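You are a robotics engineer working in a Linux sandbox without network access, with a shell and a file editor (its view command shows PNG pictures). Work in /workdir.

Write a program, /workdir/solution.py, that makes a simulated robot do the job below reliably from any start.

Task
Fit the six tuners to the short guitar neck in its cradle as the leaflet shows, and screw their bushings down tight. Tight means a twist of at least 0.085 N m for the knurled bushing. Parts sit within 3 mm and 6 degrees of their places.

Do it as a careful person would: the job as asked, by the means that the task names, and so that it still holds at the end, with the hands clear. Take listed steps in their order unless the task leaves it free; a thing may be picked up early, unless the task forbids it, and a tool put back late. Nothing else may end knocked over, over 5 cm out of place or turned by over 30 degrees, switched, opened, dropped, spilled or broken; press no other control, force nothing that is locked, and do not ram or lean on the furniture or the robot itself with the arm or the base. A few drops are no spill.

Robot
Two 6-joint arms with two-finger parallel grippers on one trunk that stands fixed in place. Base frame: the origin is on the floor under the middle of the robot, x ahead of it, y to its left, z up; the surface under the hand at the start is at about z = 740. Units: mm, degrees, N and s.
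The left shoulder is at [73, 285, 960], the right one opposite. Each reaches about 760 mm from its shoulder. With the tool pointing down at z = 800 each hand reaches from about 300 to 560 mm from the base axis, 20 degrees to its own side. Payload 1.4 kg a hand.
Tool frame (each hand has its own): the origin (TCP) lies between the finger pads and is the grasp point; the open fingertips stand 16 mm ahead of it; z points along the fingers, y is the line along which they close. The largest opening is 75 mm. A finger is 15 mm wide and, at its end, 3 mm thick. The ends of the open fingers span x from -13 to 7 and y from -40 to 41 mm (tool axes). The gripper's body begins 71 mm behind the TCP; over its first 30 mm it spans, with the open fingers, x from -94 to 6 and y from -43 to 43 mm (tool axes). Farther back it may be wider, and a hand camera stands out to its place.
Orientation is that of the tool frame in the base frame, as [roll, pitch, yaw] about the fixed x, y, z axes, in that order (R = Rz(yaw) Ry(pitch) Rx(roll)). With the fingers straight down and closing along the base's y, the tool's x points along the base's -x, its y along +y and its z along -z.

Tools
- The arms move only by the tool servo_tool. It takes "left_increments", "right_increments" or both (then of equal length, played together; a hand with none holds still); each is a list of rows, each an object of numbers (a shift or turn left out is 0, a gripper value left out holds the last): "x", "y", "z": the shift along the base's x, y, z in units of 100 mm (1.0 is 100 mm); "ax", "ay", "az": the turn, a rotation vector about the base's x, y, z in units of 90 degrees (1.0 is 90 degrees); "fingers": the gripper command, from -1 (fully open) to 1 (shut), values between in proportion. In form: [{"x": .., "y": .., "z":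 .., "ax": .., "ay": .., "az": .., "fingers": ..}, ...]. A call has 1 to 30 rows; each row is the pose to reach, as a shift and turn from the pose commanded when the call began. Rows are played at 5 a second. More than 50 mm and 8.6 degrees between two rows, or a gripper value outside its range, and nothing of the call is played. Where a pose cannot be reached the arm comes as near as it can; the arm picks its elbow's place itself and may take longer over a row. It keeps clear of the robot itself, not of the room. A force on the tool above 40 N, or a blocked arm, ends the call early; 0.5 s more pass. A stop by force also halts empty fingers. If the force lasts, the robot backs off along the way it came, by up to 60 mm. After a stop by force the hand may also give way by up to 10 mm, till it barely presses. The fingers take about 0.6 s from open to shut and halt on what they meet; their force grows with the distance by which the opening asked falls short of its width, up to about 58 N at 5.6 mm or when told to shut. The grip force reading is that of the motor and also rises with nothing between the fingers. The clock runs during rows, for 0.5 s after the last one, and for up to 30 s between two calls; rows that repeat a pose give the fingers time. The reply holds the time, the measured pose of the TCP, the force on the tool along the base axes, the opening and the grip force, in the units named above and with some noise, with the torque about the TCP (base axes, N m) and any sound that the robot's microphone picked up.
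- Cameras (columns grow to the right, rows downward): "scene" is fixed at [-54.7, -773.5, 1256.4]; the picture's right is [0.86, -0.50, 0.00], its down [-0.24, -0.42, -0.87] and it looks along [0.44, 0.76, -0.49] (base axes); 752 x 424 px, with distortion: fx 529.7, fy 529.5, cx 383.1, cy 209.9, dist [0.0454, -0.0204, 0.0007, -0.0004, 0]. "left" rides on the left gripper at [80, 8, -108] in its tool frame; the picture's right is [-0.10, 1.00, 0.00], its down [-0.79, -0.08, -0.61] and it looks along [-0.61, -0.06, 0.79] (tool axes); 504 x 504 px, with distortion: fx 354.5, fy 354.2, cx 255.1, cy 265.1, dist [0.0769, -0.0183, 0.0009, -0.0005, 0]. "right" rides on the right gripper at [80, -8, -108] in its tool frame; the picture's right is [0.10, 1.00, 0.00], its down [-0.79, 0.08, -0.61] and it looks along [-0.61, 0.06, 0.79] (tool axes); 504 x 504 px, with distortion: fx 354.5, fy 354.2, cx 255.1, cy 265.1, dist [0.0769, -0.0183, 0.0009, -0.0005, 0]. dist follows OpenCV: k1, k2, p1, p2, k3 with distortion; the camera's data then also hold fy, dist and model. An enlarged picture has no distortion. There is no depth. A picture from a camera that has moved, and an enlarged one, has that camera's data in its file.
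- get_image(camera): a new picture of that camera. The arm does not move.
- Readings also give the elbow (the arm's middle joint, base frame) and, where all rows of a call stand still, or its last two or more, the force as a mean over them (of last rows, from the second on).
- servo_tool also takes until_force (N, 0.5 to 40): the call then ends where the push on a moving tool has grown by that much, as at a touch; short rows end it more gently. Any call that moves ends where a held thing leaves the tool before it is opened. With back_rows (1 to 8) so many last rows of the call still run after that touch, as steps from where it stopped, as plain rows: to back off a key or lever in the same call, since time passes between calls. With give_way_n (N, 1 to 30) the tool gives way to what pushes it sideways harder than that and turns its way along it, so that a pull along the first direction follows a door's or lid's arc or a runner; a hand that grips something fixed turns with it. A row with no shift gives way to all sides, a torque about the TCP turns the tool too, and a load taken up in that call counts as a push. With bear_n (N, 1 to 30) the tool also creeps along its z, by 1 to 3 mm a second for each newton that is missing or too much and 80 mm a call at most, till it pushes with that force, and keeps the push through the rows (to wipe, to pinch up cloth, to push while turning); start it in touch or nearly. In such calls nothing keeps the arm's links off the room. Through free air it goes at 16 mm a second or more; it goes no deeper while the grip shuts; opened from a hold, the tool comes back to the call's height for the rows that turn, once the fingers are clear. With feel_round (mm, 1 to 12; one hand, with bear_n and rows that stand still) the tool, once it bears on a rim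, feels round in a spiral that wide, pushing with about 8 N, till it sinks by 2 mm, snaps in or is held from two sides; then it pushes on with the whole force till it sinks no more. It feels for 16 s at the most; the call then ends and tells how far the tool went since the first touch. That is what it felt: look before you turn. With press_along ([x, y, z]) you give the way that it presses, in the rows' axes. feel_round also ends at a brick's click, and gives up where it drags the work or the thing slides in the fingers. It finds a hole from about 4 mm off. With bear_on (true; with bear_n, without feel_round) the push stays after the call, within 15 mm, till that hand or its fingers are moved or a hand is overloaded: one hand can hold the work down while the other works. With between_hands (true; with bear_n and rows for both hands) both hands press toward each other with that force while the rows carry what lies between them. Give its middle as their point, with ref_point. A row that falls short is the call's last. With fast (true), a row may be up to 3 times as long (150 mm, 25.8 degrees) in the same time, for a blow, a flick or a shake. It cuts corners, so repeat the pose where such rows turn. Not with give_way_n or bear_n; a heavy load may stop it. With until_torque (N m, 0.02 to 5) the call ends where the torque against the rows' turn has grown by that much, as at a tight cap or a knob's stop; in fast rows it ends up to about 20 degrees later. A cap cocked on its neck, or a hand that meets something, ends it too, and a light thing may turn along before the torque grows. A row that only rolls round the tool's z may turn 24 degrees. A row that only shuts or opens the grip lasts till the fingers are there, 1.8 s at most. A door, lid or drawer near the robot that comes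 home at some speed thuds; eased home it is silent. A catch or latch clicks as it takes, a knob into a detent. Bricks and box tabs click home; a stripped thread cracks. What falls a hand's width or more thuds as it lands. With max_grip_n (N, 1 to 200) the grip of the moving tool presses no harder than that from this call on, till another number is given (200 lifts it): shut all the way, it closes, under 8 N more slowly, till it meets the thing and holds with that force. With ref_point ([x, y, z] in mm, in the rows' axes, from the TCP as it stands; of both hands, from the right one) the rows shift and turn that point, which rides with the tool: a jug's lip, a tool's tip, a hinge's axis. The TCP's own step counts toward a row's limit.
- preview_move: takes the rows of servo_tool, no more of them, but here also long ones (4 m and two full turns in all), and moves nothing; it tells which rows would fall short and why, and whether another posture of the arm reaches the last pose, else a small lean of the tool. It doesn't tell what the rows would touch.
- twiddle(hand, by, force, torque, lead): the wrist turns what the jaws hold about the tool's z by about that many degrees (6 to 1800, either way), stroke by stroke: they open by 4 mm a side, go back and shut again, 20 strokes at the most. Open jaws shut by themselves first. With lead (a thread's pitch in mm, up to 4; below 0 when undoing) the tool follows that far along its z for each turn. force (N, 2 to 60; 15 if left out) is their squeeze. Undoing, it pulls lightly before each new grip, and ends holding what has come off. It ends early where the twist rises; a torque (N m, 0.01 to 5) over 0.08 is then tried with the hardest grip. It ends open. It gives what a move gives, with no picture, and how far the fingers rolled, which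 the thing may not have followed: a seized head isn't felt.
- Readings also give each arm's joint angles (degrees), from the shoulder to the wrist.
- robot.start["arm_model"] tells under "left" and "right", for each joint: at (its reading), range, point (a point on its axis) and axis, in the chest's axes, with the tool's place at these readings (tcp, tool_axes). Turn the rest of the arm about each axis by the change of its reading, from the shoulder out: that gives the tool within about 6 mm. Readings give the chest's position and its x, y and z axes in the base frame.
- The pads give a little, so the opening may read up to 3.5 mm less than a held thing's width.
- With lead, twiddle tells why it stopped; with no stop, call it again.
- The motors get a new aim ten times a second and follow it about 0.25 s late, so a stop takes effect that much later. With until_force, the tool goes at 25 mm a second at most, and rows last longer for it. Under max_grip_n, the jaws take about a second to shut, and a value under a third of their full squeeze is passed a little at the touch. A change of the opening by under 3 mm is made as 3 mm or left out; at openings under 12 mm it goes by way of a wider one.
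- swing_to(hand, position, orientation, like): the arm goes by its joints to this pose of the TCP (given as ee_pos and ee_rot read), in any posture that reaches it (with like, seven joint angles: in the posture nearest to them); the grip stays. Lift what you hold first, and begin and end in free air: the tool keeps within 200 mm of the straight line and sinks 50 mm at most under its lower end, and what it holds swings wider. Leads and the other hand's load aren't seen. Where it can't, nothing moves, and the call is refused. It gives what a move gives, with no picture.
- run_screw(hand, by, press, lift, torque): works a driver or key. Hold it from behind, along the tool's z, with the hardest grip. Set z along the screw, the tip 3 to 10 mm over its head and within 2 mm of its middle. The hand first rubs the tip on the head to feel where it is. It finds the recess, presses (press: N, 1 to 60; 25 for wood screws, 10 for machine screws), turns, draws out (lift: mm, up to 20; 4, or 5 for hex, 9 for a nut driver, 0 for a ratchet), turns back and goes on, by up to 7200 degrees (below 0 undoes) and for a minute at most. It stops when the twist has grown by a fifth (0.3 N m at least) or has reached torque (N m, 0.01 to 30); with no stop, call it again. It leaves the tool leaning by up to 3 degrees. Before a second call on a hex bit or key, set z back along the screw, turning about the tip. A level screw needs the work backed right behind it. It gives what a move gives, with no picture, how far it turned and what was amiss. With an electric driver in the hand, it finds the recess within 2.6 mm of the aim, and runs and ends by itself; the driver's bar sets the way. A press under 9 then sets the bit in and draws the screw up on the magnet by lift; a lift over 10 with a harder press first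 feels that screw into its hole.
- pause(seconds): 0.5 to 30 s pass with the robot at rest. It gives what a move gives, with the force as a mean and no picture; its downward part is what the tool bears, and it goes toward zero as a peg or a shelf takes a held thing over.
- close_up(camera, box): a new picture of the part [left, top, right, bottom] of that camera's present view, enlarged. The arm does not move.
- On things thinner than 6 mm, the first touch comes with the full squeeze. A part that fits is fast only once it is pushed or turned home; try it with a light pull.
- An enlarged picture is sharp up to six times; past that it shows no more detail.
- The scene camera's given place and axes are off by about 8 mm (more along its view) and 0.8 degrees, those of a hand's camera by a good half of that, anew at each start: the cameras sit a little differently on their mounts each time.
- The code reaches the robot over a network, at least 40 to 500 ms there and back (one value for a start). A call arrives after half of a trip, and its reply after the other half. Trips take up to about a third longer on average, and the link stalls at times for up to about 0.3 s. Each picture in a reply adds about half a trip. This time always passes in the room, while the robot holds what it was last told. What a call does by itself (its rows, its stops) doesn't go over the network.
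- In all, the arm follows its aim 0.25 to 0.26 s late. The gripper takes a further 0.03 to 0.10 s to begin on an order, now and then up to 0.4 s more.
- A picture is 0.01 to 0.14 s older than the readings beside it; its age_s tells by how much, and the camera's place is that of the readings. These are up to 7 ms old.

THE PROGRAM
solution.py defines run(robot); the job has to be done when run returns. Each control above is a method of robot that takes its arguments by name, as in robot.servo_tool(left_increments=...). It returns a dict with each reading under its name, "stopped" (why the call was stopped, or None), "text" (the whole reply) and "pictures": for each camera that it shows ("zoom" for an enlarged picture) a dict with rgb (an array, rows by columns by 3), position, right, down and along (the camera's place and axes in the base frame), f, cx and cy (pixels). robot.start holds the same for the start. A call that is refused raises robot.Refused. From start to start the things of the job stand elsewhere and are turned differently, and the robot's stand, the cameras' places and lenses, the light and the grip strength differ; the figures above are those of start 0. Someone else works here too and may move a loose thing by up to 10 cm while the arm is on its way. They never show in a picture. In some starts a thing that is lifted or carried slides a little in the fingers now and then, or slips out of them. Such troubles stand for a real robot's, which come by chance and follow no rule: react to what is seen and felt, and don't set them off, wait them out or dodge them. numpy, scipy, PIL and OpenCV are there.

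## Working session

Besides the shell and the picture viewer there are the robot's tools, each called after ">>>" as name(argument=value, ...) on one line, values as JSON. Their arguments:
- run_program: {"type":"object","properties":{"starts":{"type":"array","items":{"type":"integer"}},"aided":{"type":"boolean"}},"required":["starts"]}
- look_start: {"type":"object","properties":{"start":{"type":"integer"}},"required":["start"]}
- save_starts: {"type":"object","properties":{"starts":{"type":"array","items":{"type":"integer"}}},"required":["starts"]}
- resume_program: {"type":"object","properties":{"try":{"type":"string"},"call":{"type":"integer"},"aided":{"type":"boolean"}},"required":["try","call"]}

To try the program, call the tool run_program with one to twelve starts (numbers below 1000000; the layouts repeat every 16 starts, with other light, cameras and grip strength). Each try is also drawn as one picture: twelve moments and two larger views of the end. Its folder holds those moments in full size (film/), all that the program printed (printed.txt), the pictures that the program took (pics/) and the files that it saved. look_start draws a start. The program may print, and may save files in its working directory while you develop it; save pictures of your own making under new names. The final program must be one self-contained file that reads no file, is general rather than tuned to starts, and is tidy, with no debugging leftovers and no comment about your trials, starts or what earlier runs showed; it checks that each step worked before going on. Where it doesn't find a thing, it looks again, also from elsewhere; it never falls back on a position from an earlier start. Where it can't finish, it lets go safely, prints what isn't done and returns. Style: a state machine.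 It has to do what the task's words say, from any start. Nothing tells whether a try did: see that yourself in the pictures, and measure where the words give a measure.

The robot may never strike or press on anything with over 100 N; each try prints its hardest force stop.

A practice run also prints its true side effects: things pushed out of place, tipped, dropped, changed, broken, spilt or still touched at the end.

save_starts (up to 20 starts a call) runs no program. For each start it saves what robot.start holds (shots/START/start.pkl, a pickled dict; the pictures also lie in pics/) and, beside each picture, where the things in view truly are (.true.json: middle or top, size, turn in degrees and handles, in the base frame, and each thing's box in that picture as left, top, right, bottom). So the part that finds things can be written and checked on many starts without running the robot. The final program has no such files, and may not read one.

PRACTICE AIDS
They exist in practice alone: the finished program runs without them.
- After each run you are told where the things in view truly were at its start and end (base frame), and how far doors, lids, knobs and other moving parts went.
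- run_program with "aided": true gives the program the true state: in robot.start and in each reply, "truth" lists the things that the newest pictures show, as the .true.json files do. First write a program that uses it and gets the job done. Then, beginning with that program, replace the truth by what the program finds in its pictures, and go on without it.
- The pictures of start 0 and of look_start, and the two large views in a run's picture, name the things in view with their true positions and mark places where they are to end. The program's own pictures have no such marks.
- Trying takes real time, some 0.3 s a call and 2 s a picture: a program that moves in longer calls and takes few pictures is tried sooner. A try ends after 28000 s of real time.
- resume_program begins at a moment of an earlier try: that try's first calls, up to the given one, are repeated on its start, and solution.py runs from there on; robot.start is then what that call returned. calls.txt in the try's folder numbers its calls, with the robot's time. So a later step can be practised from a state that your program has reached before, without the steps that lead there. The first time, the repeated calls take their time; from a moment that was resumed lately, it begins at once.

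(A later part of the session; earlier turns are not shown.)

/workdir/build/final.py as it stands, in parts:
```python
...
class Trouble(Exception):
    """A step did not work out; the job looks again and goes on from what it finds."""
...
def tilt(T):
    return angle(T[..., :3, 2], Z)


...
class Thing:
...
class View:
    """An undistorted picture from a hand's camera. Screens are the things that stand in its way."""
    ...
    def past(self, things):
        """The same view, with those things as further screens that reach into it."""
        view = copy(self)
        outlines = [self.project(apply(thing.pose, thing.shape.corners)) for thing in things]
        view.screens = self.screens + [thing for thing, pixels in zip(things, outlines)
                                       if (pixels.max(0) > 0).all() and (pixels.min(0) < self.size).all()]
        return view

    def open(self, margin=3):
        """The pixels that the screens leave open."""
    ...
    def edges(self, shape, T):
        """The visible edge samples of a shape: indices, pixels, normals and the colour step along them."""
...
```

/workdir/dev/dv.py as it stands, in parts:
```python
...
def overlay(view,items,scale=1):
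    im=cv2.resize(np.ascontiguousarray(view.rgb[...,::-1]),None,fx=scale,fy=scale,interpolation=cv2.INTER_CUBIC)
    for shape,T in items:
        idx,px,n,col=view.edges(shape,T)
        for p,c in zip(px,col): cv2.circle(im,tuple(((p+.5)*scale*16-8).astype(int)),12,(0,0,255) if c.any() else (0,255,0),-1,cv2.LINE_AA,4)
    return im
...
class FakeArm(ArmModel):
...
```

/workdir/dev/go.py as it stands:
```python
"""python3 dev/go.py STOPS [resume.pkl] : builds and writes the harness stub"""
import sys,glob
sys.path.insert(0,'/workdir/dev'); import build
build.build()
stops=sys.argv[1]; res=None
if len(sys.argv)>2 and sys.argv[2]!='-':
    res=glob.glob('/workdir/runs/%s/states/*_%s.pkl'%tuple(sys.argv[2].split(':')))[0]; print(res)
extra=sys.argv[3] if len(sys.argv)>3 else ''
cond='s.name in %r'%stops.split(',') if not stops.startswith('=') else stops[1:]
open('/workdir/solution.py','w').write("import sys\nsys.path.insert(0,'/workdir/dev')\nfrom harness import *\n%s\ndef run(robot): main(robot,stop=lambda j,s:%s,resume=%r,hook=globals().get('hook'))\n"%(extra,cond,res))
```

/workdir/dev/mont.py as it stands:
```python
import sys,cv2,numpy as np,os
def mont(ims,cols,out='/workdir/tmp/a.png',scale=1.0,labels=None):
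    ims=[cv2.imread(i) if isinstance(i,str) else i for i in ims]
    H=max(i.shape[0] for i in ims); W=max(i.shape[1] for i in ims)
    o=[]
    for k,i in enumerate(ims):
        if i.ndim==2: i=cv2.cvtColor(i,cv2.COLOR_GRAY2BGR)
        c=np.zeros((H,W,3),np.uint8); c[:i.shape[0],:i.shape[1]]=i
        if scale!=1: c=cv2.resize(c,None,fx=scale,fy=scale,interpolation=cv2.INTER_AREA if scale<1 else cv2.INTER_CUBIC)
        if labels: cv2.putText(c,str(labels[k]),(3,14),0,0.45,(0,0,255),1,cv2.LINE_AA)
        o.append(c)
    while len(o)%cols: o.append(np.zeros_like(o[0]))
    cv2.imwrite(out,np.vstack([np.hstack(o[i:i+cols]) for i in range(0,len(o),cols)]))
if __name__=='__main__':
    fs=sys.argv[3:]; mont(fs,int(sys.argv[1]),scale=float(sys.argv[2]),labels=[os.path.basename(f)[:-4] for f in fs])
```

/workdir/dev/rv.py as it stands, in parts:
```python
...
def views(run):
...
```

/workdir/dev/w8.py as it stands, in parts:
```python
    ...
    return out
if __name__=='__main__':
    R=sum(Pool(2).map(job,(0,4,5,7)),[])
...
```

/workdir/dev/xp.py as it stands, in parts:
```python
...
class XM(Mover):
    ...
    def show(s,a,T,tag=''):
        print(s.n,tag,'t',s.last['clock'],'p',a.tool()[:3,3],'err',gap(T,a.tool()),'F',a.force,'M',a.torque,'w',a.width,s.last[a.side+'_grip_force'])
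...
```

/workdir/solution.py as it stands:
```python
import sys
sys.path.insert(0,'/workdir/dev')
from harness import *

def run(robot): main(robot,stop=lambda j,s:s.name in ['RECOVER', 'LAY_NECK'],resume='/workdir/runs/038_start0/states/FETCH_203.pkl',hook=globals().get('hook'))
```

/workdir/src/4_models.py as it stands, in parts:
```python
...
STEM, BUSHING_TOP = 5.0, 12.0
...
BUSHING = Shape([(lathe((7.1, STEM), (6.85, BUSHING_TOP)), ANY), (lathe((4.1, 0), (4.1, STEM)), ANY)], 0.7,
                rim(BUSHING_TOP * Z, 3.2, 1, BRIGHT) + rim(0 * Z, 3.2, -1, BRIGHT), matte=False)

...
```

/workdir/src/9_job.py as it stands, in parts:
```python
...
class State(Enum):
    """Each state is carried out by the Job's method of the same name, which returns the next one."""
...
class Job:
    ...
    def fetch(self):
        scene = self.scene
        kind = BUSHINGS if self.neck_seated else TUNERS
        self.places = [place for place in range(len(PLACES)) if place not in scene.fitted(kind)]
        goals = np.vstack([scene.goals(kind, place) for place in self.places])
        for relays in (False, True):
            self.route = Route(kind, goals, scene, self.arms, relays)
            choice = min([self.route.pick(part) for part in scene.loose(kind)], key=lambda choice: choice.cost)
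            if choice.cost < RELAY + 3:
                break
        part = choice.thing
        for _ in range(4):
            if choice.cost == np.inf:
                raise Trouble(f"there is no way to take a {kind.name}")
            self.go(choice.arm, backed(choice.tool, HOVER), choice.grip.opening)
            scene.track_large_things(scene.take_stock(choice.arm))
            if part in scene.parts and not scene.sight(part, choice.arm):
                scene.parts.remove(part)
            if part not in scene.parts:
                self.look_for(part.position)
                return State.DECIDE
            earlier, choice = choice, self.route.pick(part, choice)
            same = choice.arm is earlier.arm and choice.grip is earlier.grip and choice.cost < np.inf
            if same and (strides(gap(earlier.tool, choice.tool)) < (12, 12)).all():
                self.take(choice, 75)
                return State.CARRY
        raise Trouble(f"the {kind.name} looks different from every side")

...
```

>>> resume_program(try="038_start0", call=203, aided=true)

```text
start 0: the program ran to its end; ended at 481 s after 89 calls; force stops 0; side effects: none; picture: runs/040_start0/film.png
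truly, at the start (base frame, mm): short guitar neck middle [472.0, 124.0, 753.0], turned -88.0 degrees; sealed tuner middle [332.0, -445.0, 760.0], turned -9.0 degrees; sealed tuner middle [625.0, -275.0, 760.0], turned -54.0 degrees; sealed tuner middle [337.0, -310.0, 769.0], turned 180.0 degrees; sealed tuner middle [397.0, -320.0, 769.0], turned -163.0 degrees; sealed tuner middle [207.0, -170.0, 760.0], turned -8.0 degrees; sealed tuner middle [526.0, -226.0, 760.0], turned -2.0 degrees; knurled bushing middle [215.0, -1.0, 746.0], turned -2.0 degrees; knurled bushing middle [347.0, -204.0, 746.0], turned 155.0 degrees; knurled bushing middle [331.0, -257.0, 755.0], turned -41.0 degrees; knurled bushing middle [396.0, -188.0, 746.0], turned -160.0 degrees; knurled bushing middle [525.0, -289.0, 746.0], turned -42.0 degrees; tuner board middle [357.0, -285.0, 749.0], turned -90.0 degrees; neck cradle middle [317.0, 120.0, 765.0], turned -90.0 degrees; red patch lead middle [439.0, -567.0, 743.0]; tuner leaflet middle [663.0, -21.0, 873.0], turned -93.0 degrees
truly, at the end (base frame, mm): short guitar neck middle [472.0, 124.0, 753.0], turned -88.0 degrees; sealed tuner middle [278.0, -146.0, 785.0], turned 90.0 degrees; sealed tuner middle [356.0, -63.0, 785.0], turned -90.0 degrees; sealed tuner middle [356.0, -105.0, 785.0], turned -90.0 degrees; sealed tuner middle [356.0, -147.0, 785.0], turned -90.0 degrees; sealed tuner middle [278.0, -105.0, 785.0], turned 90.0 degrees; sealed tuner middle [278.0, -63.0, 785.0], turned 90.0 degrees; knurled bushing middle [347.0, -204.0, 746.0], turned 155.0 degrees; knurled bushing middle [331.0, -257.0, 755.0], turned -41.0 degrees; knurled bushing middle [396.0, -188.0, 746.0], turned -160.0 degrees; knurled bushing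 middle [525.0, -289.0, 746.0], turned -42.0 degrees; tuner board middle [357.0, -285.0, 749.0], turned -90.0 degrees; neck cradle middle [317.0, 120.0, 765.0], turned -90.0 degrees; carton middle [317.0, 610.0, 750.0], turned 0.0 degrees; shipping box right front ear middle [268.0, 719.0, 741.0], turned to -0.0 degrees (shut 90.0, open 0.0); tuner leaflet middle [663.0, -21.0, 873.0], turned -93.0 degrees
truly, parts that move: shipping box right front ear turns from 90 (shut) to 0 (open) degrees: -0 at the start, -0 to -0 on the way, -0 at the end; shipping box right side turns from 90 (shut) to 0 (open) degrees: 0 at the start, 0 to 0 on the way, 0 at the end
[292 t=481 real=154 pics=30]
```

```bash
cd /workdir; cut -c1-170 runs/040_start0/log.txt | grep -v "^  hold\|local\|examine"
```

```text
== FETCH [203 t=353 real=0 pics=0]
  stock v0 right parts 12 dropped []
  sight True v1 T0.84 [ 611.4 -281.8  737.9] t0.4 b37 moved [ 0.9  0.9 -0.1] | tune[625, -275, 760] y-54 t0
  take cost 7.6 right w 17 [ 606.2 -285.7  755.6] t135.4 b-144 q [ -4.  51.  91.  -3. -27. -32.]
  track TUNER True v2 T0.84 [ 611.  -283.8  737.2] t0.5 b36 moved [-0.4 -2.  -0.7 -0.   0.  -0.1]
  took w16.8 [213 t=374 real=24 pics=3]
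== CARRY [213 t=374 real=24 pics=3]
  destination None [ 490.1 -439.5  740. ] t0.0 b30 q [-29.  39. 114.  -4. -36. -50.]
  sight True v5 T0.69 [ 490.1 -440.1  739.2] t0.5 b30 moved [ 0.7 -1.3 -0.4] | tune[503, -432, 760] y-60 t0
== FETCH [222 t=384 real=38 pics=6]
  stock v6 right parts 12 dropped []
  sight True v8 T0.81 [ 492.2 -440.2  739.8] t0.2 b30 moved [1.  0.1 0.4] | tune[503, -432, 760] y-60 t0
  take cost 0.0 right w 17 [ 493.9 -439.2  761. ] t179.8 b-150 q [-14.  57.  70.  50.   1. -45.]
  track TUNER True v9 T0.85 [ 491.2 -440.7  739.3] t0.1 b30 moved [-1.  -0.5 -0.5 -0.   0.1 -0. ]
  took w16.8 [233 t=403 real=61 pics=10]
== CARRY [233 t=403 real=61 pics=10]
  destination 0 [340.8 -63.8 768.6] t0.0 b-0 q [37. 38. 98. 41. -0. 37.]
== SEAT_TUNER [235 t=407 real=66 pics=11]
  sink 4.5 True lag [-0.7 -0.5 -0.8] F [ 0.19 -0.19  1.54] before 1.4
  track TUNER True v14 C0.45 T0.74 [339.8 -63.4 765.2] t0.4 b-0 moved [-0.8 -0.5 -0.1  0.4  0.   0. ]
  check_tuner True [-0.8 -0.5 -0.1  0.4  0.   0. ] | tune[356, -63, 785] y-90 t0
== FETCH [247 t=419 real=81 pics=15]
  stock v15 right parts 12 dropped []
  sight True v16 T0.93 [ 204.3 -185.3  739.1] t0.3 b82 moved [-0.1 -0.   1.3] | tune[207, -170, 760] y-8 t0
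  take cost 8.5 right w 5 [ 207.9 -185.8  776.7] t159.7 b172 q [ 24.  25. 133.  36. -11.  29.]
  track TUNER True v17 T0.93 [ 204.9 -185.6  739.1] t0.2 b82 moved [ 0.6 -0.3 -0.1 -0.  -0.  -0. ]
  took w4.4 [257 t=436 real=101 pics=18]
== CARRY [257 t=436 real=101 pics=18]
  destination None [ 379.4 -441.8  740. ] t0.0 b120 q [-12.  48.  90.  54.  15. -42.]
  sight True v20 T0.88 [ 378.1 -440.8  739.5] t0.4 b119 moved [-0.4 -0.5  0.1] | tune[370, -427, 760] y29 t0
== FETCH [266 t=448 real=112 pics=21]
  stock v21 right parts 12 dropped []
  sight True v22 T0.84 [ 379.3 -438.9  738.8] t0.2 b120 moved [0.1 0.3 1.1] | tune[370, -427, 760] y29 t0
  take cost 0.0 right w 17 [ 378.3 -437.3  760. ] t179.8 b120 q [-28.  38. 107.  33.   1.  32.]
  track TUNER True v23 T0.88 [ 378.7 -439.7  738.9] t0.3 b120 moved [-0.6 -0.8  0.1  0.1  0.  -0. ]
  took w16.8 [276 t=462 real=127 pics=24]
== CARRY [276 t=462 real=127 pics=24]
  destination 0 [ 292.7 -105.7  768.6] t0.0 b180 q [ 37.  26. 118.  33.   0.  37.]
== SEAT_TUNER [278 t=466 real=133 pics=25]
  sink 4.5 True lag [0.2 0.7 0.4] F [-0.34 -0.34  1.71] before 0.4
  track TUNER True v28 C0.60 T0.85 [ 291.7 -104.9  764.8] t0.2 b180 moved [ 0.  -0.5 -0.2  0.1  0.2 -0.1]
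  check_tuner True [ 0.  -0.5 -0.2  0.1  0.2 -0.1] | tune[278, -105, 785] y90 t0
== INSPECT [290 t=478 real=150 pics=29]
  track TUNER True v29 C0.49 T0.93 [291.2 -62.5 764.1] t0.6 b180 moved [-0.9 -0.2 -0.7  0.1  0.6 -0.3]
  check_tuner True [-0.9 -0.2 -0.7  0.1  0.6 -0.3] | tune[278, -63, 785] y90 t0
  track TUNER True v29 C0.49 T0.93 [ 340.1 -104.2  764.6] t0.3 b0 moved [-0.   0.  -0.3  0.2  0.3 -0. ]
  check_tuner True [-0.   0.  -0.3  0.2  0.3 -0. ] | tune[356, -105, 785] y-90 t0
  track TUNER True v29 C0.49 T0.93 [ 339.8 -146.1  764.6] t0.5 b0 moved [-0.4  0.2 -0.3  0.5  0.2  0. ]
  check_tuner True [-0.4  0.2 -0.3  0.5  0.2  0. ] | tune[356, -147, 785] y-90 t0
  track TUNER True v29 C0.49 T0.93 [ 292.2 -145.5  764.3] t0.7 b-179 moved [ 0.   0.8 -0.6  0.7  0.2  0.6]
  check_tuner True [ 0.   0.8 -0.6  0.7  0.2  0.6] | tune[278, -146, 785] y90 t0
  track TUNER True v29 C0.49 T0.93 [ 292.2 -104.5  764.9] t0.5 b-180 moved [ 0.  -0.3  0.1  0.5  0.1  0.2]
  check_tuner True [ 0.  -0.3  0.1  0.5  0.1  0.2] | tune[278, -105, 785] y90 t0
  track TUNER True v29 C0.49 T0.93 [339.5 -62.8 764.6] t0.3 b0 moved [-0.6 -0.5 -0.3  0.2  0.3  0. ]
  check_tuner True [-0.6 -0.5 -0.3  0.2  0.3  0. ] | tune[356, -63, 785] y-90 t0
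== LAY_NECK [292 t=481 real=154 pics=30]
END [292 t=481 real=154 pics=30]
```

```bash
cd /workdir; python3 dev/go.py RECOVER,SCREW 040_start0:292
```

```text
/workdir/runs/040_start0/states/LAY_NECK_292.pkl
```

>>> resume_program(try="040_start0", call=292, aided=true)

```text
start 0: the program ran to its end; ended at 550 s after 46 calls; force stops 0; side effects: none; picture: runs/041_start0/film.png
truly, at the start (base frame, mm): short guitar neck middle [472.0, 124.0, 753.0], turned -88.0 degrees; sealed tuner middle [332.0, -445.0, 760.0], turned -9.0 degrees; sealed tuner middle [625.0, -275.0, 760.0], turned -54.0 degrees; sealed tuner middle [337.0, -310.0, 769.0], turned 180.0 degrees; sealed tuner middle [397.0, -320.0, 769.0], turned -163.0 degrees; sealed tuner middle [207.0, -170.0, 760.0], turned -8.0 degrees; sealed tuner middle [526.0, -226.0, 760.0], turned -2.0 degrees; knurled bushing middle [215.0, -1.0, 746.0], turned -2.0 degrees; knurled bushing middle [347.0, -204.0, 746.0], turned 155.0 degrees; knurled bushing middle [331.0, -257.0, 755.0], turned -41.0 degrees; knurled bushing middle [396.0, -188.0, 746.0], turned -160.0 degrees; knurled bushing middle [525.0, -289.0, 746.0], turned -42.0 degrees; tuner board middle [357.0, -285.0, 749.0], turned -90.0 degrees; neck cradle middle [317.0, 120.0, 765.0], turned -90.0 degrees; red patch lead middle [439.0, -567.0, 743.0]; tuner leaflet middle [663.0, -21.0, 873.0], turned -93.0 degrees
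truly, at the end (base frame, mm): short guitar neck middle [317.0, 113.0, 790.0], turned -90.0 degrees; sealed tuner middle [278.0, -147.0, 785.0], turned 90.0 degrees; sealed tuner middle [356.0, -63.0, 785.0], turned -91.0 degrees; sealed tuner middle [356.0, -105.0, 785.0], turned -90.0 degrees; sealed tuner middle [356.0, -147.0, 785.0], turned -90.0 degrees; sealed tuner middle [278.0, -105.0, 785.0], turned 91.0 degrees; sealed tuner middle [278.0, -63.0, 785.0], turned 90.0 degrees; knurled bushing middle [347.0, -204.0, 746.0], turned 155.0 degrees; knurled bushing middle [331.0, -257.0, 755.0], turned -41.0 degrees; knurled bushing middle [396.0, -188.0, 746.0], turned -160.0 degrees; knurled bushing middle [525.0, -289.0, 746.0], turned -42.0 degrees; tuner board middle [357.0, -285.0, 749.0], turned -90.0 degrees; carton middle [317.0, 610.0, 750.0], turned 0.0 degrees; red patch lead middle [439.0, -567.0, 743.0]; shipping box right front ear middle [268.0, 719.0, 741.0], turned to -0.0 degrees (shut 90.0, open 0.0); carton middle [447.0, 610.0, 749.0], turned 0.0 degrees
truly, parts that move: shipping box right front ear turns from 90 (shut) to 0 (open) degrees: -0 at the start, -0 to -0 on the way, -0 at the end
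Trouble in FETCH: there is no way to take a bushing
[338 t=544 real=93 pics=20]
```

```bash
cd /workdir; cut -c1-190 runs/041_start0/log.txt
```

```text
== LAY_NECK [292 t=481 real=0 pics=0]
    local v0 C0.64 [-0.5  0.8  0.9 -0.2  0.   0.2]
  take cost 0.2 left w 47 [471.6 138.6 761.4] t170.9 b92 q [-25.  45.  91.  34.   7.  62.]
  track NECK True v2 N0.58 [478.7 -90.7 750.8] t0.3 b2 moved [ 0.5 -1.  -0.8 -1.1 -0.2  0.3]
  took w46.7 [303 t=498 real=15 pics=3]
  track NECK True v3 N0.78 [ 313.5 -107.7  830.8] t0.7 b0 moved [-0.7 -2.6 -0.4 -0.2  0.5  0.3]
  track NECK True v4 N0.78 [ 317.6 -107.7  831.2] t0.5 b1 moved [-0.5 -0.9  1.2 -0.   0.1 -0.1]
  track NECK True v5 N0.80 [ 317.2 -106.7  830.5] t0.5 b0 moved [-0.4 -0.4  0.6 -0.1  0.  -0.1]
  track NECK True v6 N0.79 [ 317.3 -106.7  830.4] t0.5 b0 moved [-0.1 -0.1  0.2 -0.1 -0.1 -0. ]
  track NECK True v7 N0.79 [ 317.  -103.   824.4] t0.7 b0 moved [-0.   0.3 -0.1 -0.2  0.5  0. ]
  track NECK True v8 N0.71 [ 316.4 -102.7  820.7] t0.4 b0 moved [ 1.2  0.5 -0.1  0.1  0.1  0.2]
  track NECK True v9 N0.76 [ 318.8 -105.1  823.5] t0.3 b0 moved [ 0.9  0.4  0.   0.1 -0.2  0. ]
  track NECK True v10 N0.75 [ 318.7 -105.2  823.5] t0.3 b0 moved [ 0.7  0.2 -0.2 -0.1  0.   0.1]
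  track NECK True v11 N0.74 [ 316.2 -105.4  822. ] t0.1 b-0 moved [-0.6  0.1 -0.8  0.   0.1 -0. ]
  track NECK True v12 N0.69 [ 314.3 -104.1  812.4] t0.1 b-0 moved [-0.1 -0.   0.6  0.   0.2 -0. ]
  track NECK True v13 N0.74 [ 314.9 -104.5  801.3] t0.6 b-0 moved [-0.1 -0.1  1.  -0.2  0.5  0. ]
  track NECK True v14 N0.76 [ 315.7 -105.7  795.7] t1.0 b-0 moved [ 0.4  0.4  1.  -0.5  1.   0.1]
  track NECK True v15 N0.82 [ 316.2 -104.6  792.2] t0.4 b0 moved [ 0.4  0.2  2.9 -0.4 -0.3  0. ]
== INSPECT [331 t=527 real=57 pics=16]
    local v16 N0.75 [ 0.1  0.7 -0.2 -0.   0.  -0. ]
  track TUNER True v16 N0.75 T0.76 [292. -63. 764.] t0.3 b180 moved [-0.9  0.1 -0.3 -0.2  0.2 -0.1]
  check_tuner True [-0.9  0.1 -0.3 -0.2  0.2 -0.1] | tune[278, -63, 785] y90 t0
    local v16 N0.76 T0.76 [ 0.1  0.7 -0.3 -0.1  0.  -0. ]
  track TUNER True v16 N0.76 T0.92 [ 340.7 -104.7  763.9] t0.2 b-0 moved [-0.   0.5 -0.5  0.  -0.2  0.1]
  check_tuner True [-0.   0.5 -0.5  0.  -0.2  0.1] | tune[356, -105, 785] y-90 t0
    local v16 N0.76 T0.92 [ 0.1  0.6 -0.3 -0.   0.  -0. ]
  track TUNER True v16 N0.76 T0.93 [ 340.6 -146.7  764.1] t0.4 b0 moved [-0.   0.6 -0.2 -0.4 -0.2  0.2]
  check_tuner True [-0.   0.6 -0.2 -0.4 -0.2  0.2] | tune[356, -147, 785] y-90 t0
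    local v16 N0.76 T0.93 [ 0.1  0.6 -0.3 -0.   0.  -0. ]
  track TUNER True v16 N0.76 T0.93 [ 292.5 -146.7  764. ] t0.2 b180 moved [-0.2  0.5 -0.3 -0.   0.1  0. ]
  check_tuner True [-0.2  0.5 -0.3 -0.   0.1  0. ] | tune[278, -147, 785] y90 t0
    local v16 N0.76 T0.93 [ 0.1  0.6 -0.3 -0.   0.  -0. ]
  track TUNER True v16 N0.76 T0.93 [ 292.5 -104.8  764.1] t0.3 b-179 moved [-0.3  0.3 -0.3 -0.2  0.1  0.7]
  check_tuner True [-0.3  0.3 -0.3 -0.2  0.1  0.7] | tune[278, -105, 785] y91 t0
    local v16 N0.77 T0.93 [ 0.1  0.5 -0.3 -0.   0.  -0. ]
  track TUNER True v16 N0.77 T0.93 [340.1 -63.  763.9] t0.4 b-0 moved [-0.8  0.3 -0.4 -0.3 -0.1  0.1]
  check_tuner True [-0.8  0.3 -0.4 -0.3 -0.1  0.1] | tune[356, -63, 785] y-91 t0
== FETCH [334 t=532 real=63 pics=17]
  examine [ 261. -247.  755.] v18 B0.17 T0.14 -> nothing
  stock v17 right parts 12 dropped []
  sight True v19 B0.69 [ 333.5 -258.9  762. ] t170.5 b1 moved [ 1.4 -1.2 15.6] | bush[331, -257, 755] y-41 t0
PRINT Trouble in FETCH: there is no way to take a bushing
== RECOVER [338 t=544 real=93 pics=20]
END [338 t=544 real=93 pics=20]
```

View /workdir/runs/041_start0/film.png

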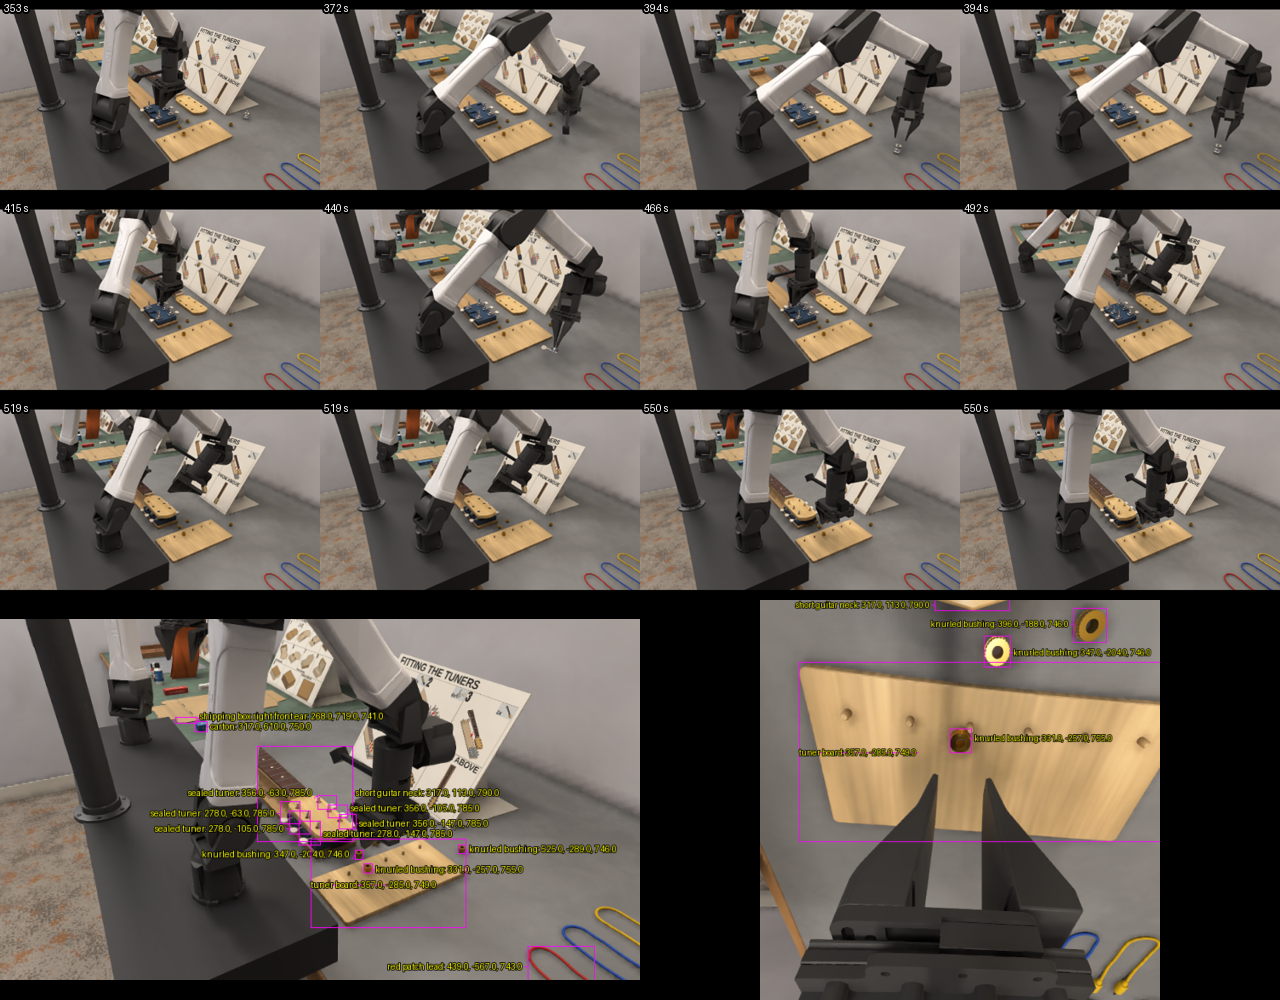

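```bash
cd /workdir; cat > dev/show.py <<'E'
"""python3 dev/show.py run n[,n..] [KINDS] : views with best fits -> tmp/a.png"""
from dv import *
def load(run,n,V={}):
    if run not in V: V[run]=pickle.load(open('/workdir/runs/%s/views.pkl'%run,'rb'))
    d=V[run][n]; a=FakeArm(d); a.lens=dict(rgb=cv2.imread('/workdir/runs/%s/pics/000_%s.png'%(run,a.side))[...,::-1]) if os.path.exists('/workdir/runs/%s/pics/000_%s.png'%(run,a.side)) else None
    v=View(dict(d,rgb=cv2.imread('/workdir/runs/%s/v%04d.jpg'%(run,n))[...,::-1]),a); v.d=d; return v
def screens(v,f): return v.past([Thing(getattr(F,n),T) for n,T in f[3] if n and hasattr(F,n)])
if __name__=='__main__':
    ims=[]; mode=sys.argv[3] if len(sys.argv)>3 else 'both'
    for n in map(int,sys.argv[2].split(',')):
        v=load(sys.argv[1],n); raw=overlay(v,[]); im=raw.copy()
        if mode!='raw':
            fs=v.d['fits']; print(n,[(f[0],round(f[2],2),f[1][:3,3].round(1),round(tilt(f[1]))) for f in fs][-6:])
            for k in dict.fromkeys(f[0] for f in fs):
                f=max([f for f in fs if f[0]==k],key=lambda f:f[2])
                if k:
                    idx,px,_,col=screens(v,f).edges(getattr(F,k),f[1])
                    for p,c in zip(px,col): cv2.circle(im,tuple((p*16).astype(int)),14,(0,0,255) if c.any() else (0,255,0),-1,cv2.LINE_AA,4)
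        cv2.putText(im,str(n),(5,18),0,.6,(0,255,255),2)
        ims+=[raw,im] if mode=='both' else [im]
    ims=[cv2.resize(i,(504,504)) for i in ims]; c=min(len(ims),4 if len(ims)>6 else 3 if len(ims)!=4 else 2)
    ims+=[ims[0]*0]*(-len(ims)%c); out=np.vstack([np.hstack(ims[i:i+c]) for i in range(0,len(ims),c)])
    if c>2: out=cv2.resize(out,None,fx=1280/out.shape[1],fy=1280/out.shape[1],interpolation=cv2.INTER_AREA)
    cv2.imwrite('/workdir/tmp/a.png',out)
E
python3 dev/show.py 041_start0 19
```

```text
19 [('BUSHING', np.float64(0.69), array([ 333.5, -258.9,  762. ]), 171), ('BUSHING', np.float64(0.64), array([ 333.4, -259.2,  761.8]), 170), ('BUSHING', np.float64(0.55), array([ 335.3, -258.9,  761.1]), 160), ('BUSHING', np.float64(0.58), array([ 338.9, -259.3,  751.7]), 58), ('BUSHING', np.float64(0.53), array([ 333.8, -250.9,  755. ]), 91), ('BUSHING', np.float64(0.53), array([ 335.8, -251.6,  755.8]), 91)]
```

View /workdir/tmp/a.png

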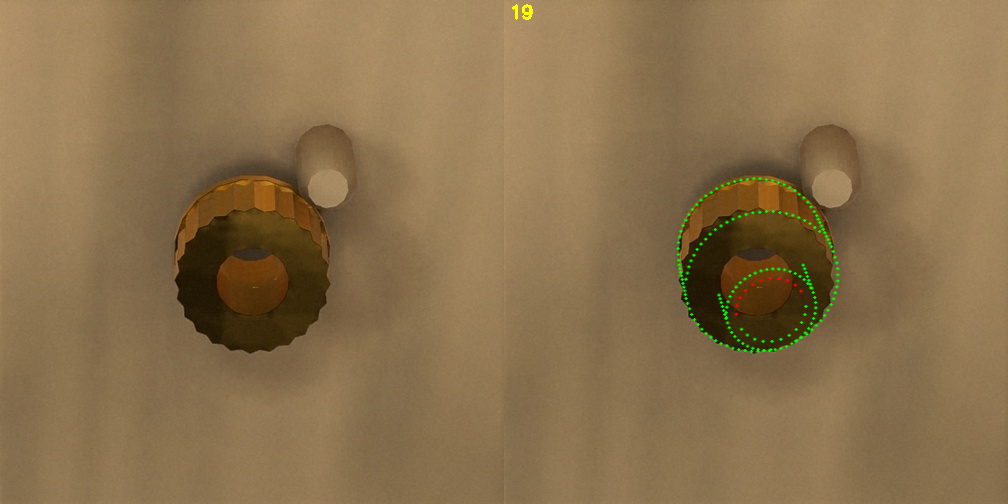

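```bash
cd /workdir; python3 - <<'E'
p='src/4_models.py'; s=open(p).read()
s=s.replace("rim(BUSHING_TOP * Z, 3.2, 1, BRIGHT) + rim(0 * Z, 3.2, -1, BRIGHT)","rim(BUSHING_TOP * Z, 3.2, 1, ANY) + rim(0 * Z, 3.2, -1, ANY)")
open(p,'w').write(s)
p='src/9_job.py'; s=open(p).read()
s=s.replace("""        part = choice.thing
        for _ in range(4):
            if choice.cost == np.inf:
                raise Trouble(f"there is no way to take a {kind.name}")
""","""        if choice.cost == np.inf:
            raise Trouble(f"there is no way to take a {kind.name}")
        part = choice.thing
        for _ in range(4):
""")
s=s.replace("""            same = choice.arm is earlier.arm and choice.grip is earlier.grip and choice.cost < np.inf
""","""            if choice.cost > earlier.cost + RELAY:
                return State.DECIDE
            same = choice.arm is earlier.arm and choice.grip is earlier.grip
""")
open(p,'w').write(s)
E
python3 dev/go.py RECOVER,SCREW 041_start0:334
```

```text
/workdir/runs/041_start0/states/FETCH_334.pkl
```

>>> resume_program(try="041_start0", call=334, aided=true)

```text
start 0: the program ran to its end; ended at 772 s after 164 calls; force stops 1, the hardest at 40 N; side effects: none; picture: runs/042_start0/film.png
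truly, at the start (base frame, mm): short guitar neck middle [472.0, 124.0, 753.0], turned -88.0 degrees; sealed tuner middle [332.0, -445.0, 760.0], turned -9.0 degrees; sealed tuner middle [625.0, -275.0, 760.0], turned -54.0 degrees; sealed tuner middle [337.0, -310.0, 769.0], turned 180.0 degrees; sealed tuner middle [397.0, -320.0, 769.0], turned -163.0 degrees; sealed tuner middle [207.0, -170.0, 760.0], turned -8.0 degrees; sealed tuner middle [526.0, -226.0, 760.0], turned -2.0 degrees; knurled bushing middle [215.0, -1.0, 746.0], turned -2.0 degrees; knurled bushing middle [347.0, -204.0, 746.0], turned 155.0 degrees; knurled bushing middle [331.0, -257.0, 755.0], turned -41.0 degrees; knurled bushing middle [396.0, -188.0, 746.0], turned -160.0 degrees; knurled bushing middle [525.0, -289.0, 746.0], turned -42.0 degrees; tuner board middle [357.0, -285.0, 749.0], turned -90.0 degrees; neck cradle middle [317.0, 120.0, 765.0], turned -90.0 degrees; red patch lead middle [439.0, -567.0, 743.0]; tuner leaflet middle [663.0, -21.0, 873.0], turned -93.0 degrees
truly, at the end (base frame, mm): short guitar neck middle [317.0, 113.0, 790.0], turned -90.0 degrees; sealed tuner middle [278.0, -147.0, 785.0], turned 90.0 degrees; sealed tuner middle [356.0, -105.0, 785.0], turned -90.0 degrees; sealed tuner middle [356.0, -147.0, 785.0], turned -90.0 degrees; sealed tuner middle [278.0, -105.0, 785.0], turned 91.0 degrees; knurled bushing middle [341.0, -105.0, 798.0], turned 14.0 degrees; knurled bushing middle [178.0, -236.0, 746.0], turned 95.0 degrees; knurled bushing middle [293.0, -105.0, 798.0], turned -132.0 degrees; knurled bushing middle [293.0, -147.0, 798.0], turned 33.0 degrees; knurled bushing middle [341.0, -147.0, 798.0], turned -117.0 degrees; tuner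 board middle [357.0, -285.0, 749.0], turned -90.0 degrees; carton middle [317.0, 610.0, 750.0], turned 0.0 degrees; shipping box right front ear middle [268.0, 719.0, 741.0], turned to -0.0 degrees (shut 90.0, open 0.0); carton middle [447.0, 610.0, 749.0], turned 0.0 degrees; shipping box right side middle [365.0, 719.0, 741.0], turned to 0.0 degrees (shut 90.0, open 0.0); neck cradle middle [317.0, 120.0, 765.0], turned -90.0 degrees
truly, parts that move: shipping box right front ear turns from 90 (shut) to 0 (open) degrees: -0 at the start, -0 to -0 on the way, -0 at the end; shipping box right side turns from 90 (shut) to 0 (open) degrees: 0 at the start, 0 to 0 on the way, 0 at the end
Trouble in FETCH: the right arm was stopped: stopped in row 5 (right hand): the force on the tool passed its limit at 40 N (the readings are from after the stop); the commanded pose is now the measured one
[498 t=772 real=379 pics=60]
```

```bash
cd /workdir; cut -c1-190 runs/042_start0/log.txt | grep -v "local\|examine"
```

```text
== FETCH [334 t=532 real=0 pics=0]
  stock v0 right parts 12 dropped []
  sight True v2 B0.90 [ 332.2 -257.9  746.9] t1.3 b2 moved [ 0.2 -0.   1.1] | bush[331, -257, 755] y-41 t0
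  take cost 4.0 right w 13 [ 332.1 -261.   766.1] t178.7 b92 q [  0.  19. 137.  21.   2.  88.]
  track BUSHING True v3 B0.92 [ 332.2 -257.6  746.9] t1.2 b2 moved [-0.   0.3  0.   0.1  0.   0. ]
  took w12.9 [345 t=556 real=32 pics=4]
== CARRY [345 t=556 real=32 pics=4]
  hold v4 B0.91 w12.9 offset [ 3.5  0.1 18.1] change [-0.4  0.2 -0.5  0.1  0.8 -0.1] at [ 331.7 -257.1  813.8] t0.8 b2 | bush[331, -256, 822] y-40 t1
  destination 125 [ 292.2 -146.9  797.8] t0.2 b75 q [ 29.  17. 123.  36.   1.  43.]
== SET_BUSHING [347 t=559 real=36 pics=5]
  hold v5 B0.91 w12.9 offset [ 3.6  0.1 18.1] change [ 0.1  0.   0.  -0.1  0.3 -0.1] at [ 292.  -145.9  832.7] t0.4 b75 | bush[292, -145, 841] y33 t0
  hold v6 B0.91 w12.9 offset [ 3.6  0.1 18.1] change [-0.   0.  -0.  -0.1 -0.1 -0.1] at [ 291.4 -147.5  817.2] t0.3 b75 | bush[291, -147, 825] y33 t1
  hold v7 B0.91 w12.9 offset [ 3.5  0.1 18. ] change [-0.1  0.  -0.  -0.1 -0.3 -0.1] at [ 292.  -147.1  809.4] t0.3 b75 | bush[291, -147, 817] y33 t1
  sink 3.5 True lag [ 0.6 -0.   0. ] F [0.19 0.54 2.31] before -0.1
  sink 7.5 True lag [ 0.4  0.1 -0.7] F [-0.97 -0.64  0.84] before 2.3
  check_bushing 4.96 v8 N0.84 B0.93 [ 292.9 -146.8  790. ] t0.2 b-0 | bush[293, -147, 798] y33 t0
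== FETCH [359 t=570 real=54 pics=9]
  stock v9 right parts 12 dropped []
  sight True v10 B0.92 [215.2  -1.2 738.7] t1.4 b-1 moved [0.2 0.3 1. ] | bush[215, -1, 746] y-2 t0
  take cost 1.2 right w 13 [214.7  -1.4 759.9] t178.6 b179 q [ 59.  33. 113.  29.   1.  59.]
  track BUSHING False v11 B0.00 [215.2  -1.2 738.7] t1.4 b-1 moved [0. 0. 0. 0. 0. 0.]
  took w12.9 [369 t=590 real=78 pics=12]
== CARRY [369 t=590 real=78 pics=12]
  hold v12 B0.90 w12.9 offset [ 0.7  0.1 20.2] change [ 0.4 -0.   0.  -0.1  0.9 -0. ] at [214.8   0.2 804.9] t1.0 b-1 | bush[216, 0, 813] y-2 t1
  destination 25 [ 340.2 -104.9  797.6] t0.2 b15 q [ 34.  30. 103.  43.   0.  18.]
== SET_BUSHING [371 t=592 real=83 pics=13]
  hold v13 B0.91 w12.9 offset [ 0.7  0.1 20.3] change [ 0.  -0.   0.   0.   0.3  0. ] at [ 341.9 -105.9  834.6] t0.5 b15 | bush[343, -107, 843] y13 t1
  hold v14 B0.91 w12.9 offset [ 0.8  0.1 20.3] change [ 0.   0.   0.  -0.   0.2  0. ] at [ 338.5 -104.   817.3] t0.5 b15 | bush[339, -105, 825] y14 t1
  hold v15 B0.90 w12.9 offset [ 0.7  0.1 20.2] change [-0.1  0.  -0.1  0.  -0.5  0.1] at [ 340.2 -104.4  808.2] t0.3 b15 | bush[339, -104, 816] y14 t1
  sink 3.5 True lag [-1.1  0.5  1.9] F [-0.92 -0.48  5.52] before 0.0
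  sink 7.5 False lag [-1.5 -0.1  4.7] F [ 0.47  0.32 15.57] before 5.5
  hold v16 B0.89 w12.9 offset [ 0.7  0.1 20.2] change [ 0.  -0.   0.  -0.   0.1  0. ] at [ 339.9 -105.4  801.8] t0.6 b15 | bush[339, -104, 811] y14 t1
  hold v17 B0.91 w12.9 offset [ 1.6  0.  19.1] change [ 0.2 -0.   0.1  0.   0.8  0. ] at [ 340.6 -104.6  816.7] t0.8 b15 | bush[342, -104, 823] y14 t0
  hold v18 B0.90 w12.9 offset [ 1.6  0.  19.1] change [0.  0.  0.  0.1 0.  0. ] at [ 338.7 -106.9  809.1] t0.6 b15 | bush[339, -106, 816] y14 t1
  sink 3.5 True lag [-0.5 -0.   1.3] F [-0.33 -0.43  2.91] before 0.8
  sink 7.5 True lag [-1.1  0.3  0.9] F [-0.43 -1.12  2.61] before 2.9
  check_bushing 8.66 v19 N0.73 B0.93 [ 339.8 -105.   793.3] t0.3 b-0 | bush[341, -105, 798] y14 t0
== FETCH [391 t=613 real=116 pics=20]
  stock v20 right parts 12 dropped []
  sight True v22 B0.91 [ 397.  -186.5  737.6] t2.3 b2 moved [0.1 0.3 0.9] | bush[396, -188, 746] y-160 t0
  take cost 1.2 right w 13 [ 396.3 -187.   758.8] t177.7 b-163 q [ 19.  39. 105.  31.  -0.   2.]
  track BUSHING True v23 B0.92 [ 397.  -186.9  737.8] t2.1 b2 moved [ 0.  -0.4  0.2 -0.   0.1  0. ]
  took w12.9 [402 t=638 real=148 pics=24]
== CARRY [402 t=638 real=148 pics=24]
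  hold v24 B0.90 w12.9 offset [ 1.3  0.1 20.8] change [ 0.7 -0.2  0.3 -0.   1.1 -0.1] at [ 396.2 -185.4  804. ] t1.0 b2 | bush[396, -186, 812] y-160 t0
  destination 27 [ 340.2 -146.9  797.7] t0.2 b45 q [ 34.  25. 111.  40.  -0. -27.]
== SET_BUSHING [404 t=640 real=152 pics=25]
  hold v25 B0.90 w12.9 offset [ 1.4  0.1 20.8] change [ 0.1 -0.1  0.   0.1  0.5 -0.1] at [ 339.9 -145.1  832.1] t0.6 b45 | bush[339, -145, 840] y-116 t1
  hold v26 B0.90 w12.9 offset [ 1.4  0.  20.8] change [ 0.1 -0.   0.   0.1  0.3 -0.1] at [ 342.6 -147.5  817.4] t0.7 b45 | bush[342, -147, 826] y-117 t1
  hold v27 B0.90 w12.9 offset [ 1.3 -0.  20.8] change [-0.1 -0.1 -0.1  0.2 -0.5 -0.1] at [ 342.5 -147.7  810.8] t0.6 b45 | bush[342, -148, 819] y-117 t0
  sink 3.5 True lag [-1.1 -0.9  1. ] F [-1.84 -0.88  4.52] before 1.2
  sink 7.5 False lag [-1.5 -1.4  3.5] F [-1.57 -0.07 15.79] before 4.5
  hold v28 B0.91 w12.9 offset [ 1.4 -0.  20.8] change [ 0.1 -0.   0.   0.2  0.3 -0.1] at [ 339.8 -149.3  801.5] t0.9 b45 | bush[340, -149, 811] y-117 t1
  hold v29 B0.90 w12.9 offset [ 2.3 -0.1 19.6] change [ 0.1 -0.   0.1  0.   0.6 -0.1] at [ 341.4 -148.3  817.7] t0.7 b45 | bush[342, -148, 825] y-117 t0
  hold v30 B0.90 w12.9 offset [ 2.3 -0.1 19.6] change [ 0.  -0.   0.   0.1  0.1 -0.1] at [ 340.7 -148.5  809.5] t0.2 b45 | bush[341, -147, 816] y-117 t0
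  sink 3.5 True lag [-0.4 -0.3  0.2] F [-0.41  0.54  1.98] before 2.0
  sink 7.5 True lag [-0.7 -0.1 -1. ] F [-0.88 -0.05  1.54] before 2.0
  check_bushing 5.08 v31 N0.72 B0.89 [ 341.6 -147.5  790.3] t0.0 b-0 | bush[341, -147, 798] y-117 t0
== FETCH [424 t=661 real=191 pics=32]
  stock v32 right parts 12 dropped []
  sight True v33 B0.94 [ 525.8 -288.1  737.6] t1.0 b1 moved [-0.3  0.3  0.1] | bush[525, -289, 746] y-42 t0
  take cost 1.2 right w 13 [ 525.9 -288.5  758.8] t179.0 b-74 q [   7.   51.   82.   44.   -1. -100.]
  track BUSHING True v34 B0.92 [ 525.8 -288.1  737.7] t0.9 b1 moved [ 0.   0.   0.2 -0.1  0.1  0. ]
  took w12.9 [434 t=678 real=215 pics=35]
== CARRY [434 t=678 real=215 pics=35]
  hold v35 B0.88 w12.9 offset [ 0.8 -0.  19.7] change [ 0.7  0.3 -0.1  0.3  1.  -0.1] at [ 527.9 -288.6  803.9] t0.6 b1 | bush[527, -289, 811] y-42 t0
  destination 23 [340.1 -62.9 797.5] t0.2 b-15 q [ 46.  33.  98.  45.  -1. -45.]
== SET_BUSHING [436 t=682 real=221 pics=36]
  hold v36 B0.89 w12.9 offset [ 0.8 -0.  19.7] change [ 0.  -0.  -0.  -0.1  0.2 -0.1] at [338.4 -60.9 827.5] t0.5 b-15 | bush[338, -60, 835] y-58 t1
  hold v37 B0.89 w12.9 offset [ 0.8 -0.  19.7] change [-0.  -0.  -0.   0.  -0.1 -0.1] at [341.4 -63.6 814.7] t0.3 b-15 | bush[341, -63, 823] y-58 t1
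  hold v38 B0.88 w12.9 offset [ 0.6 -0.  19.6] change [-0.1  0.  -0.1 -0.  -0.7 -0. ] at [340.7 -64.  810.4] t0.4 b-15 | bush[341, -64, 819] y-58 t1
  sink 3.5 True lag [-0.2 -0.3  1.6] F [-0.76 -0.14  3.09] before 0.9
  sink 7.5 False lag [-0.  -1.1  4.3] F [-2.95 -1.48 11.21] before 3.1
  hold v39 B0.89 w12.9 offset [ 0.7 -0.  19.7] change [ 0.1 -0.   0.1  0.1  0.7 -0.1] at [341.7 -65.5 801.8] t1.3 b-15 | bush[341, -64, 811] y-58 t1
  hold v40 B0.90 w12.9 offset [ 1.6 -0.1 18.4] change [ 0.1  0.   0.1 -0.   0.4 -0.1] at [344.5 -64.7 821.2] t0.5 b-15 | bush[344, -63, 828] y-58 t0
  hold v41 B0.90 w12.9 offset [ 1.6 -0.1 18.4] change [-0.  0.  0.  0. -0. -0.] at [342.3 -65.1 810.2] t0.6 b-15 | bush[342, -65, 817] y-58 t0
  sink 3.5 True lag [-0.3 -1.   0.3] F [0.53 0.61 1.64] before 0.2
  sink 7.5 True lag [-0.9 -0.   1.7] F [-0.25 -1.23  2.16] before 1.6
  check_bushing 5.04 v42 N0.39 B0.92 [340.2 -63.6 792.2] t0.2 b0 | bush[341, -63, 798] y-58 t0
== FETCH [456 t=702 real=263 pics=43]
  stock v43 right parts 12 dropped []
  sight True v44 B0.88 [ 347.4 -203.5  738. ] t0.1 b2 moved [0.1 0.1 1.1] | bush[347, -204, 746] y155 t0
  take cost 1.2 right w 13 [ 347.4 -203.5  759.2] t179.9 b107 q [ 11.  25. 129.  23.   0.  84.]
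  track BUSHING True v45 B0.73 [ 348.  -204.2  738.1] t0.1 b2 moved [ 0.5 -0.7  0.1  0.   0.   0. ]
  took w12.9 [466 t=723 real=293 pics=46]
== CARRY [466 t=723 real=293 pics=46]
  hold v46 B0.89 w12.9 offset [-0.3  0.1 19.7] change [-0.4 -0.  -0.5 -0.1  0.1 -0.1] at [ 347.7 -203.7  804. ] t0.4 b2 | bush[348, -204, 811] y156 t0
  destination 29 [ 292.2 -104.9  797.6] t0.2 b75 q [ 37.  22. 115.  40.   0.  36.]
== SET_BUSHING [468 t=727 real=300 pics=47]
  hold v47 B0.89 w12.9 offset [-0.3  0.  19.7] change [-0.  -0.  -0.   0.1  0.  -0.1] at [ 291.3 -102.3  834.6] t0.5 b76 | bush[291, -101, 842] y-131 t0
  hold v48 B0.89 w12.9 offset [-0.2  0.1 19.7] change [ 0.   0.   0.   0.   0.2 -0.1] at [ 292.8 -105.2  817.4] t0.5 b75 | bush[293, -105, 825] y-131 t0
  hold v49 B0.90 w12.9 offset [-0.3  0.1 19.6] change [-0.1  0.  -0.  -0.  -0.4 -0.1] at [ 292.3 -105.1  809.4] t0.4 b75 | bush[292, -105, 817] y-131 t0
  sink 3.5 True lag [-0.7 -1.1  1.9] F [-2.21 -1.66  6.78] before 1.8
  sink 7.5 False lag [-1.6 -0.5  4.7] F [-0.53 -1.95 15.74] before 6.8
  hold v50 B0.88 w12.9 offset [-0.3  0.1 19.6] change [-0.  -0.  -0.   0.  -0.  -0.1] at [ 291.7 -105.1  801.7] t0.6 b75 | bush[293, -105, 810] y-131 t0
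  hold v51 B0.89 w12.9 offset [ 0.5 -0.  18.6] change [ 0.1 -0.   0.1  0.1  0.7 -0.1] at [ 293.  -105.3  816. ] t0.9 b75 | bush[294, -104, 822] y-131 t0
  hold v52 B0.90 w12.9 offset [ 0.5 -0.  18.6] change [ 0.  -0.   0.   0.   0.1 -0.1] at [ 292.5 -107.8  808.4] t0.6 b75 | bush[294, -108, 815] y-132 t1
  sink 3.5 True lag [ 0.4 -0.5  1.1] F [-0.29 -0.38  2.89] before 0.7
  sink 7.5 True lag [-0.  -0.   1.4] F [-0.09 -0.13  2.02] before 2.9
  check_bushing 6.81 v53 N0.86 B0.94 [ 292.2 -104.7  790.6] t0.1 b-0 | bush[293, -105, 798] y-132 t0
== FETCH [488 t=747 real=343 pics=54]
  stock v54 right parts 12 dropped []
  sight False v55 B0.00 [ 177.5 -237.1  738.4] t0.4 b1 moved [0. 0. 0.] | tune[278, -147, 785] y90 t0
== SEARCH [491 t=753 real=353 pics=56]
  stock v56 right parts 11 dropped []
== SEARCH [493 t=757 real=357 pics=57]
  stock v57 right parts 12 dropped []
== FETCH [497 t=761 real=368 pics=60]
   [498] servo_tool stopped=stopped in row 5 (right hand): the force on the tool passed its limit at 40 N (the readings are from after the stop); the commanded pose is now the measured one |
PRINT Trouble in FETCH: the right arm was stopped: stopped in row 5 (right hand): the force on the tool passed its limit at 40 N (the readings are from after the stop); the commanded pose is
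== RECOVER [498 t=772 real=379 pics=60]
END [498 t=772 real=379 pics=60]
```

```bash
cd /workdir; tail -n 9 runs/042_start0/calls.txt | cut -c1-400; python3 dev/show.py 042_start0 11,54,55,56,57,59 raw; grep -A3 "v5[4-9]" runs/042_start0/log.txt | cut -c1-170 | tail -22
```

```text
490 753.5 s close_up
491 754.0 s close_up
492 757.1 s servo_tool
493 757.2 s close_up
494 760.9 s servo_tool
495 761.0 s close_up
496 761.5 s close_up
497 761.8 s close_up
498 771.6 s servo_tool
  stock v54 right parts 12 dropped []
  sight False v55 B0.00 [ 177.5 -237.1  738.4] t0.4 b1 moved [0. 0. 0.] | tune[278, -147, 785] y90 t0
== SEARCH [491 t=753 real=353 pics=56]
  stock v56 right parts 11 dropped []
== SEARCH [493 t=757 real=357 pics=57]
  examine [ 180. -238.  747.] v58 B0.93 -> bushing [ 179.1 -237.8  739.3] t0.6 b0 | bush[178, -236, 746] y95 t0
  examine [ 152. -185.  747.] v59 B0.60 T0.34 -> nothing
  stock v57 right parts 12 dropped []
== FETCH [497 t=761 real=368 pics=60]
   [498] servo_tool stopped=stopped in row 5 (right hand): the force on the tool passed its limit at 40 N (the readings are from after the stop); the commanded pose is no
PRINT Trouble in FETCH: the right arm was stopped: stopped in row 5 (right hand): the force on the tool passed its limit at 40 N (the readings are from after the stop); t
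```

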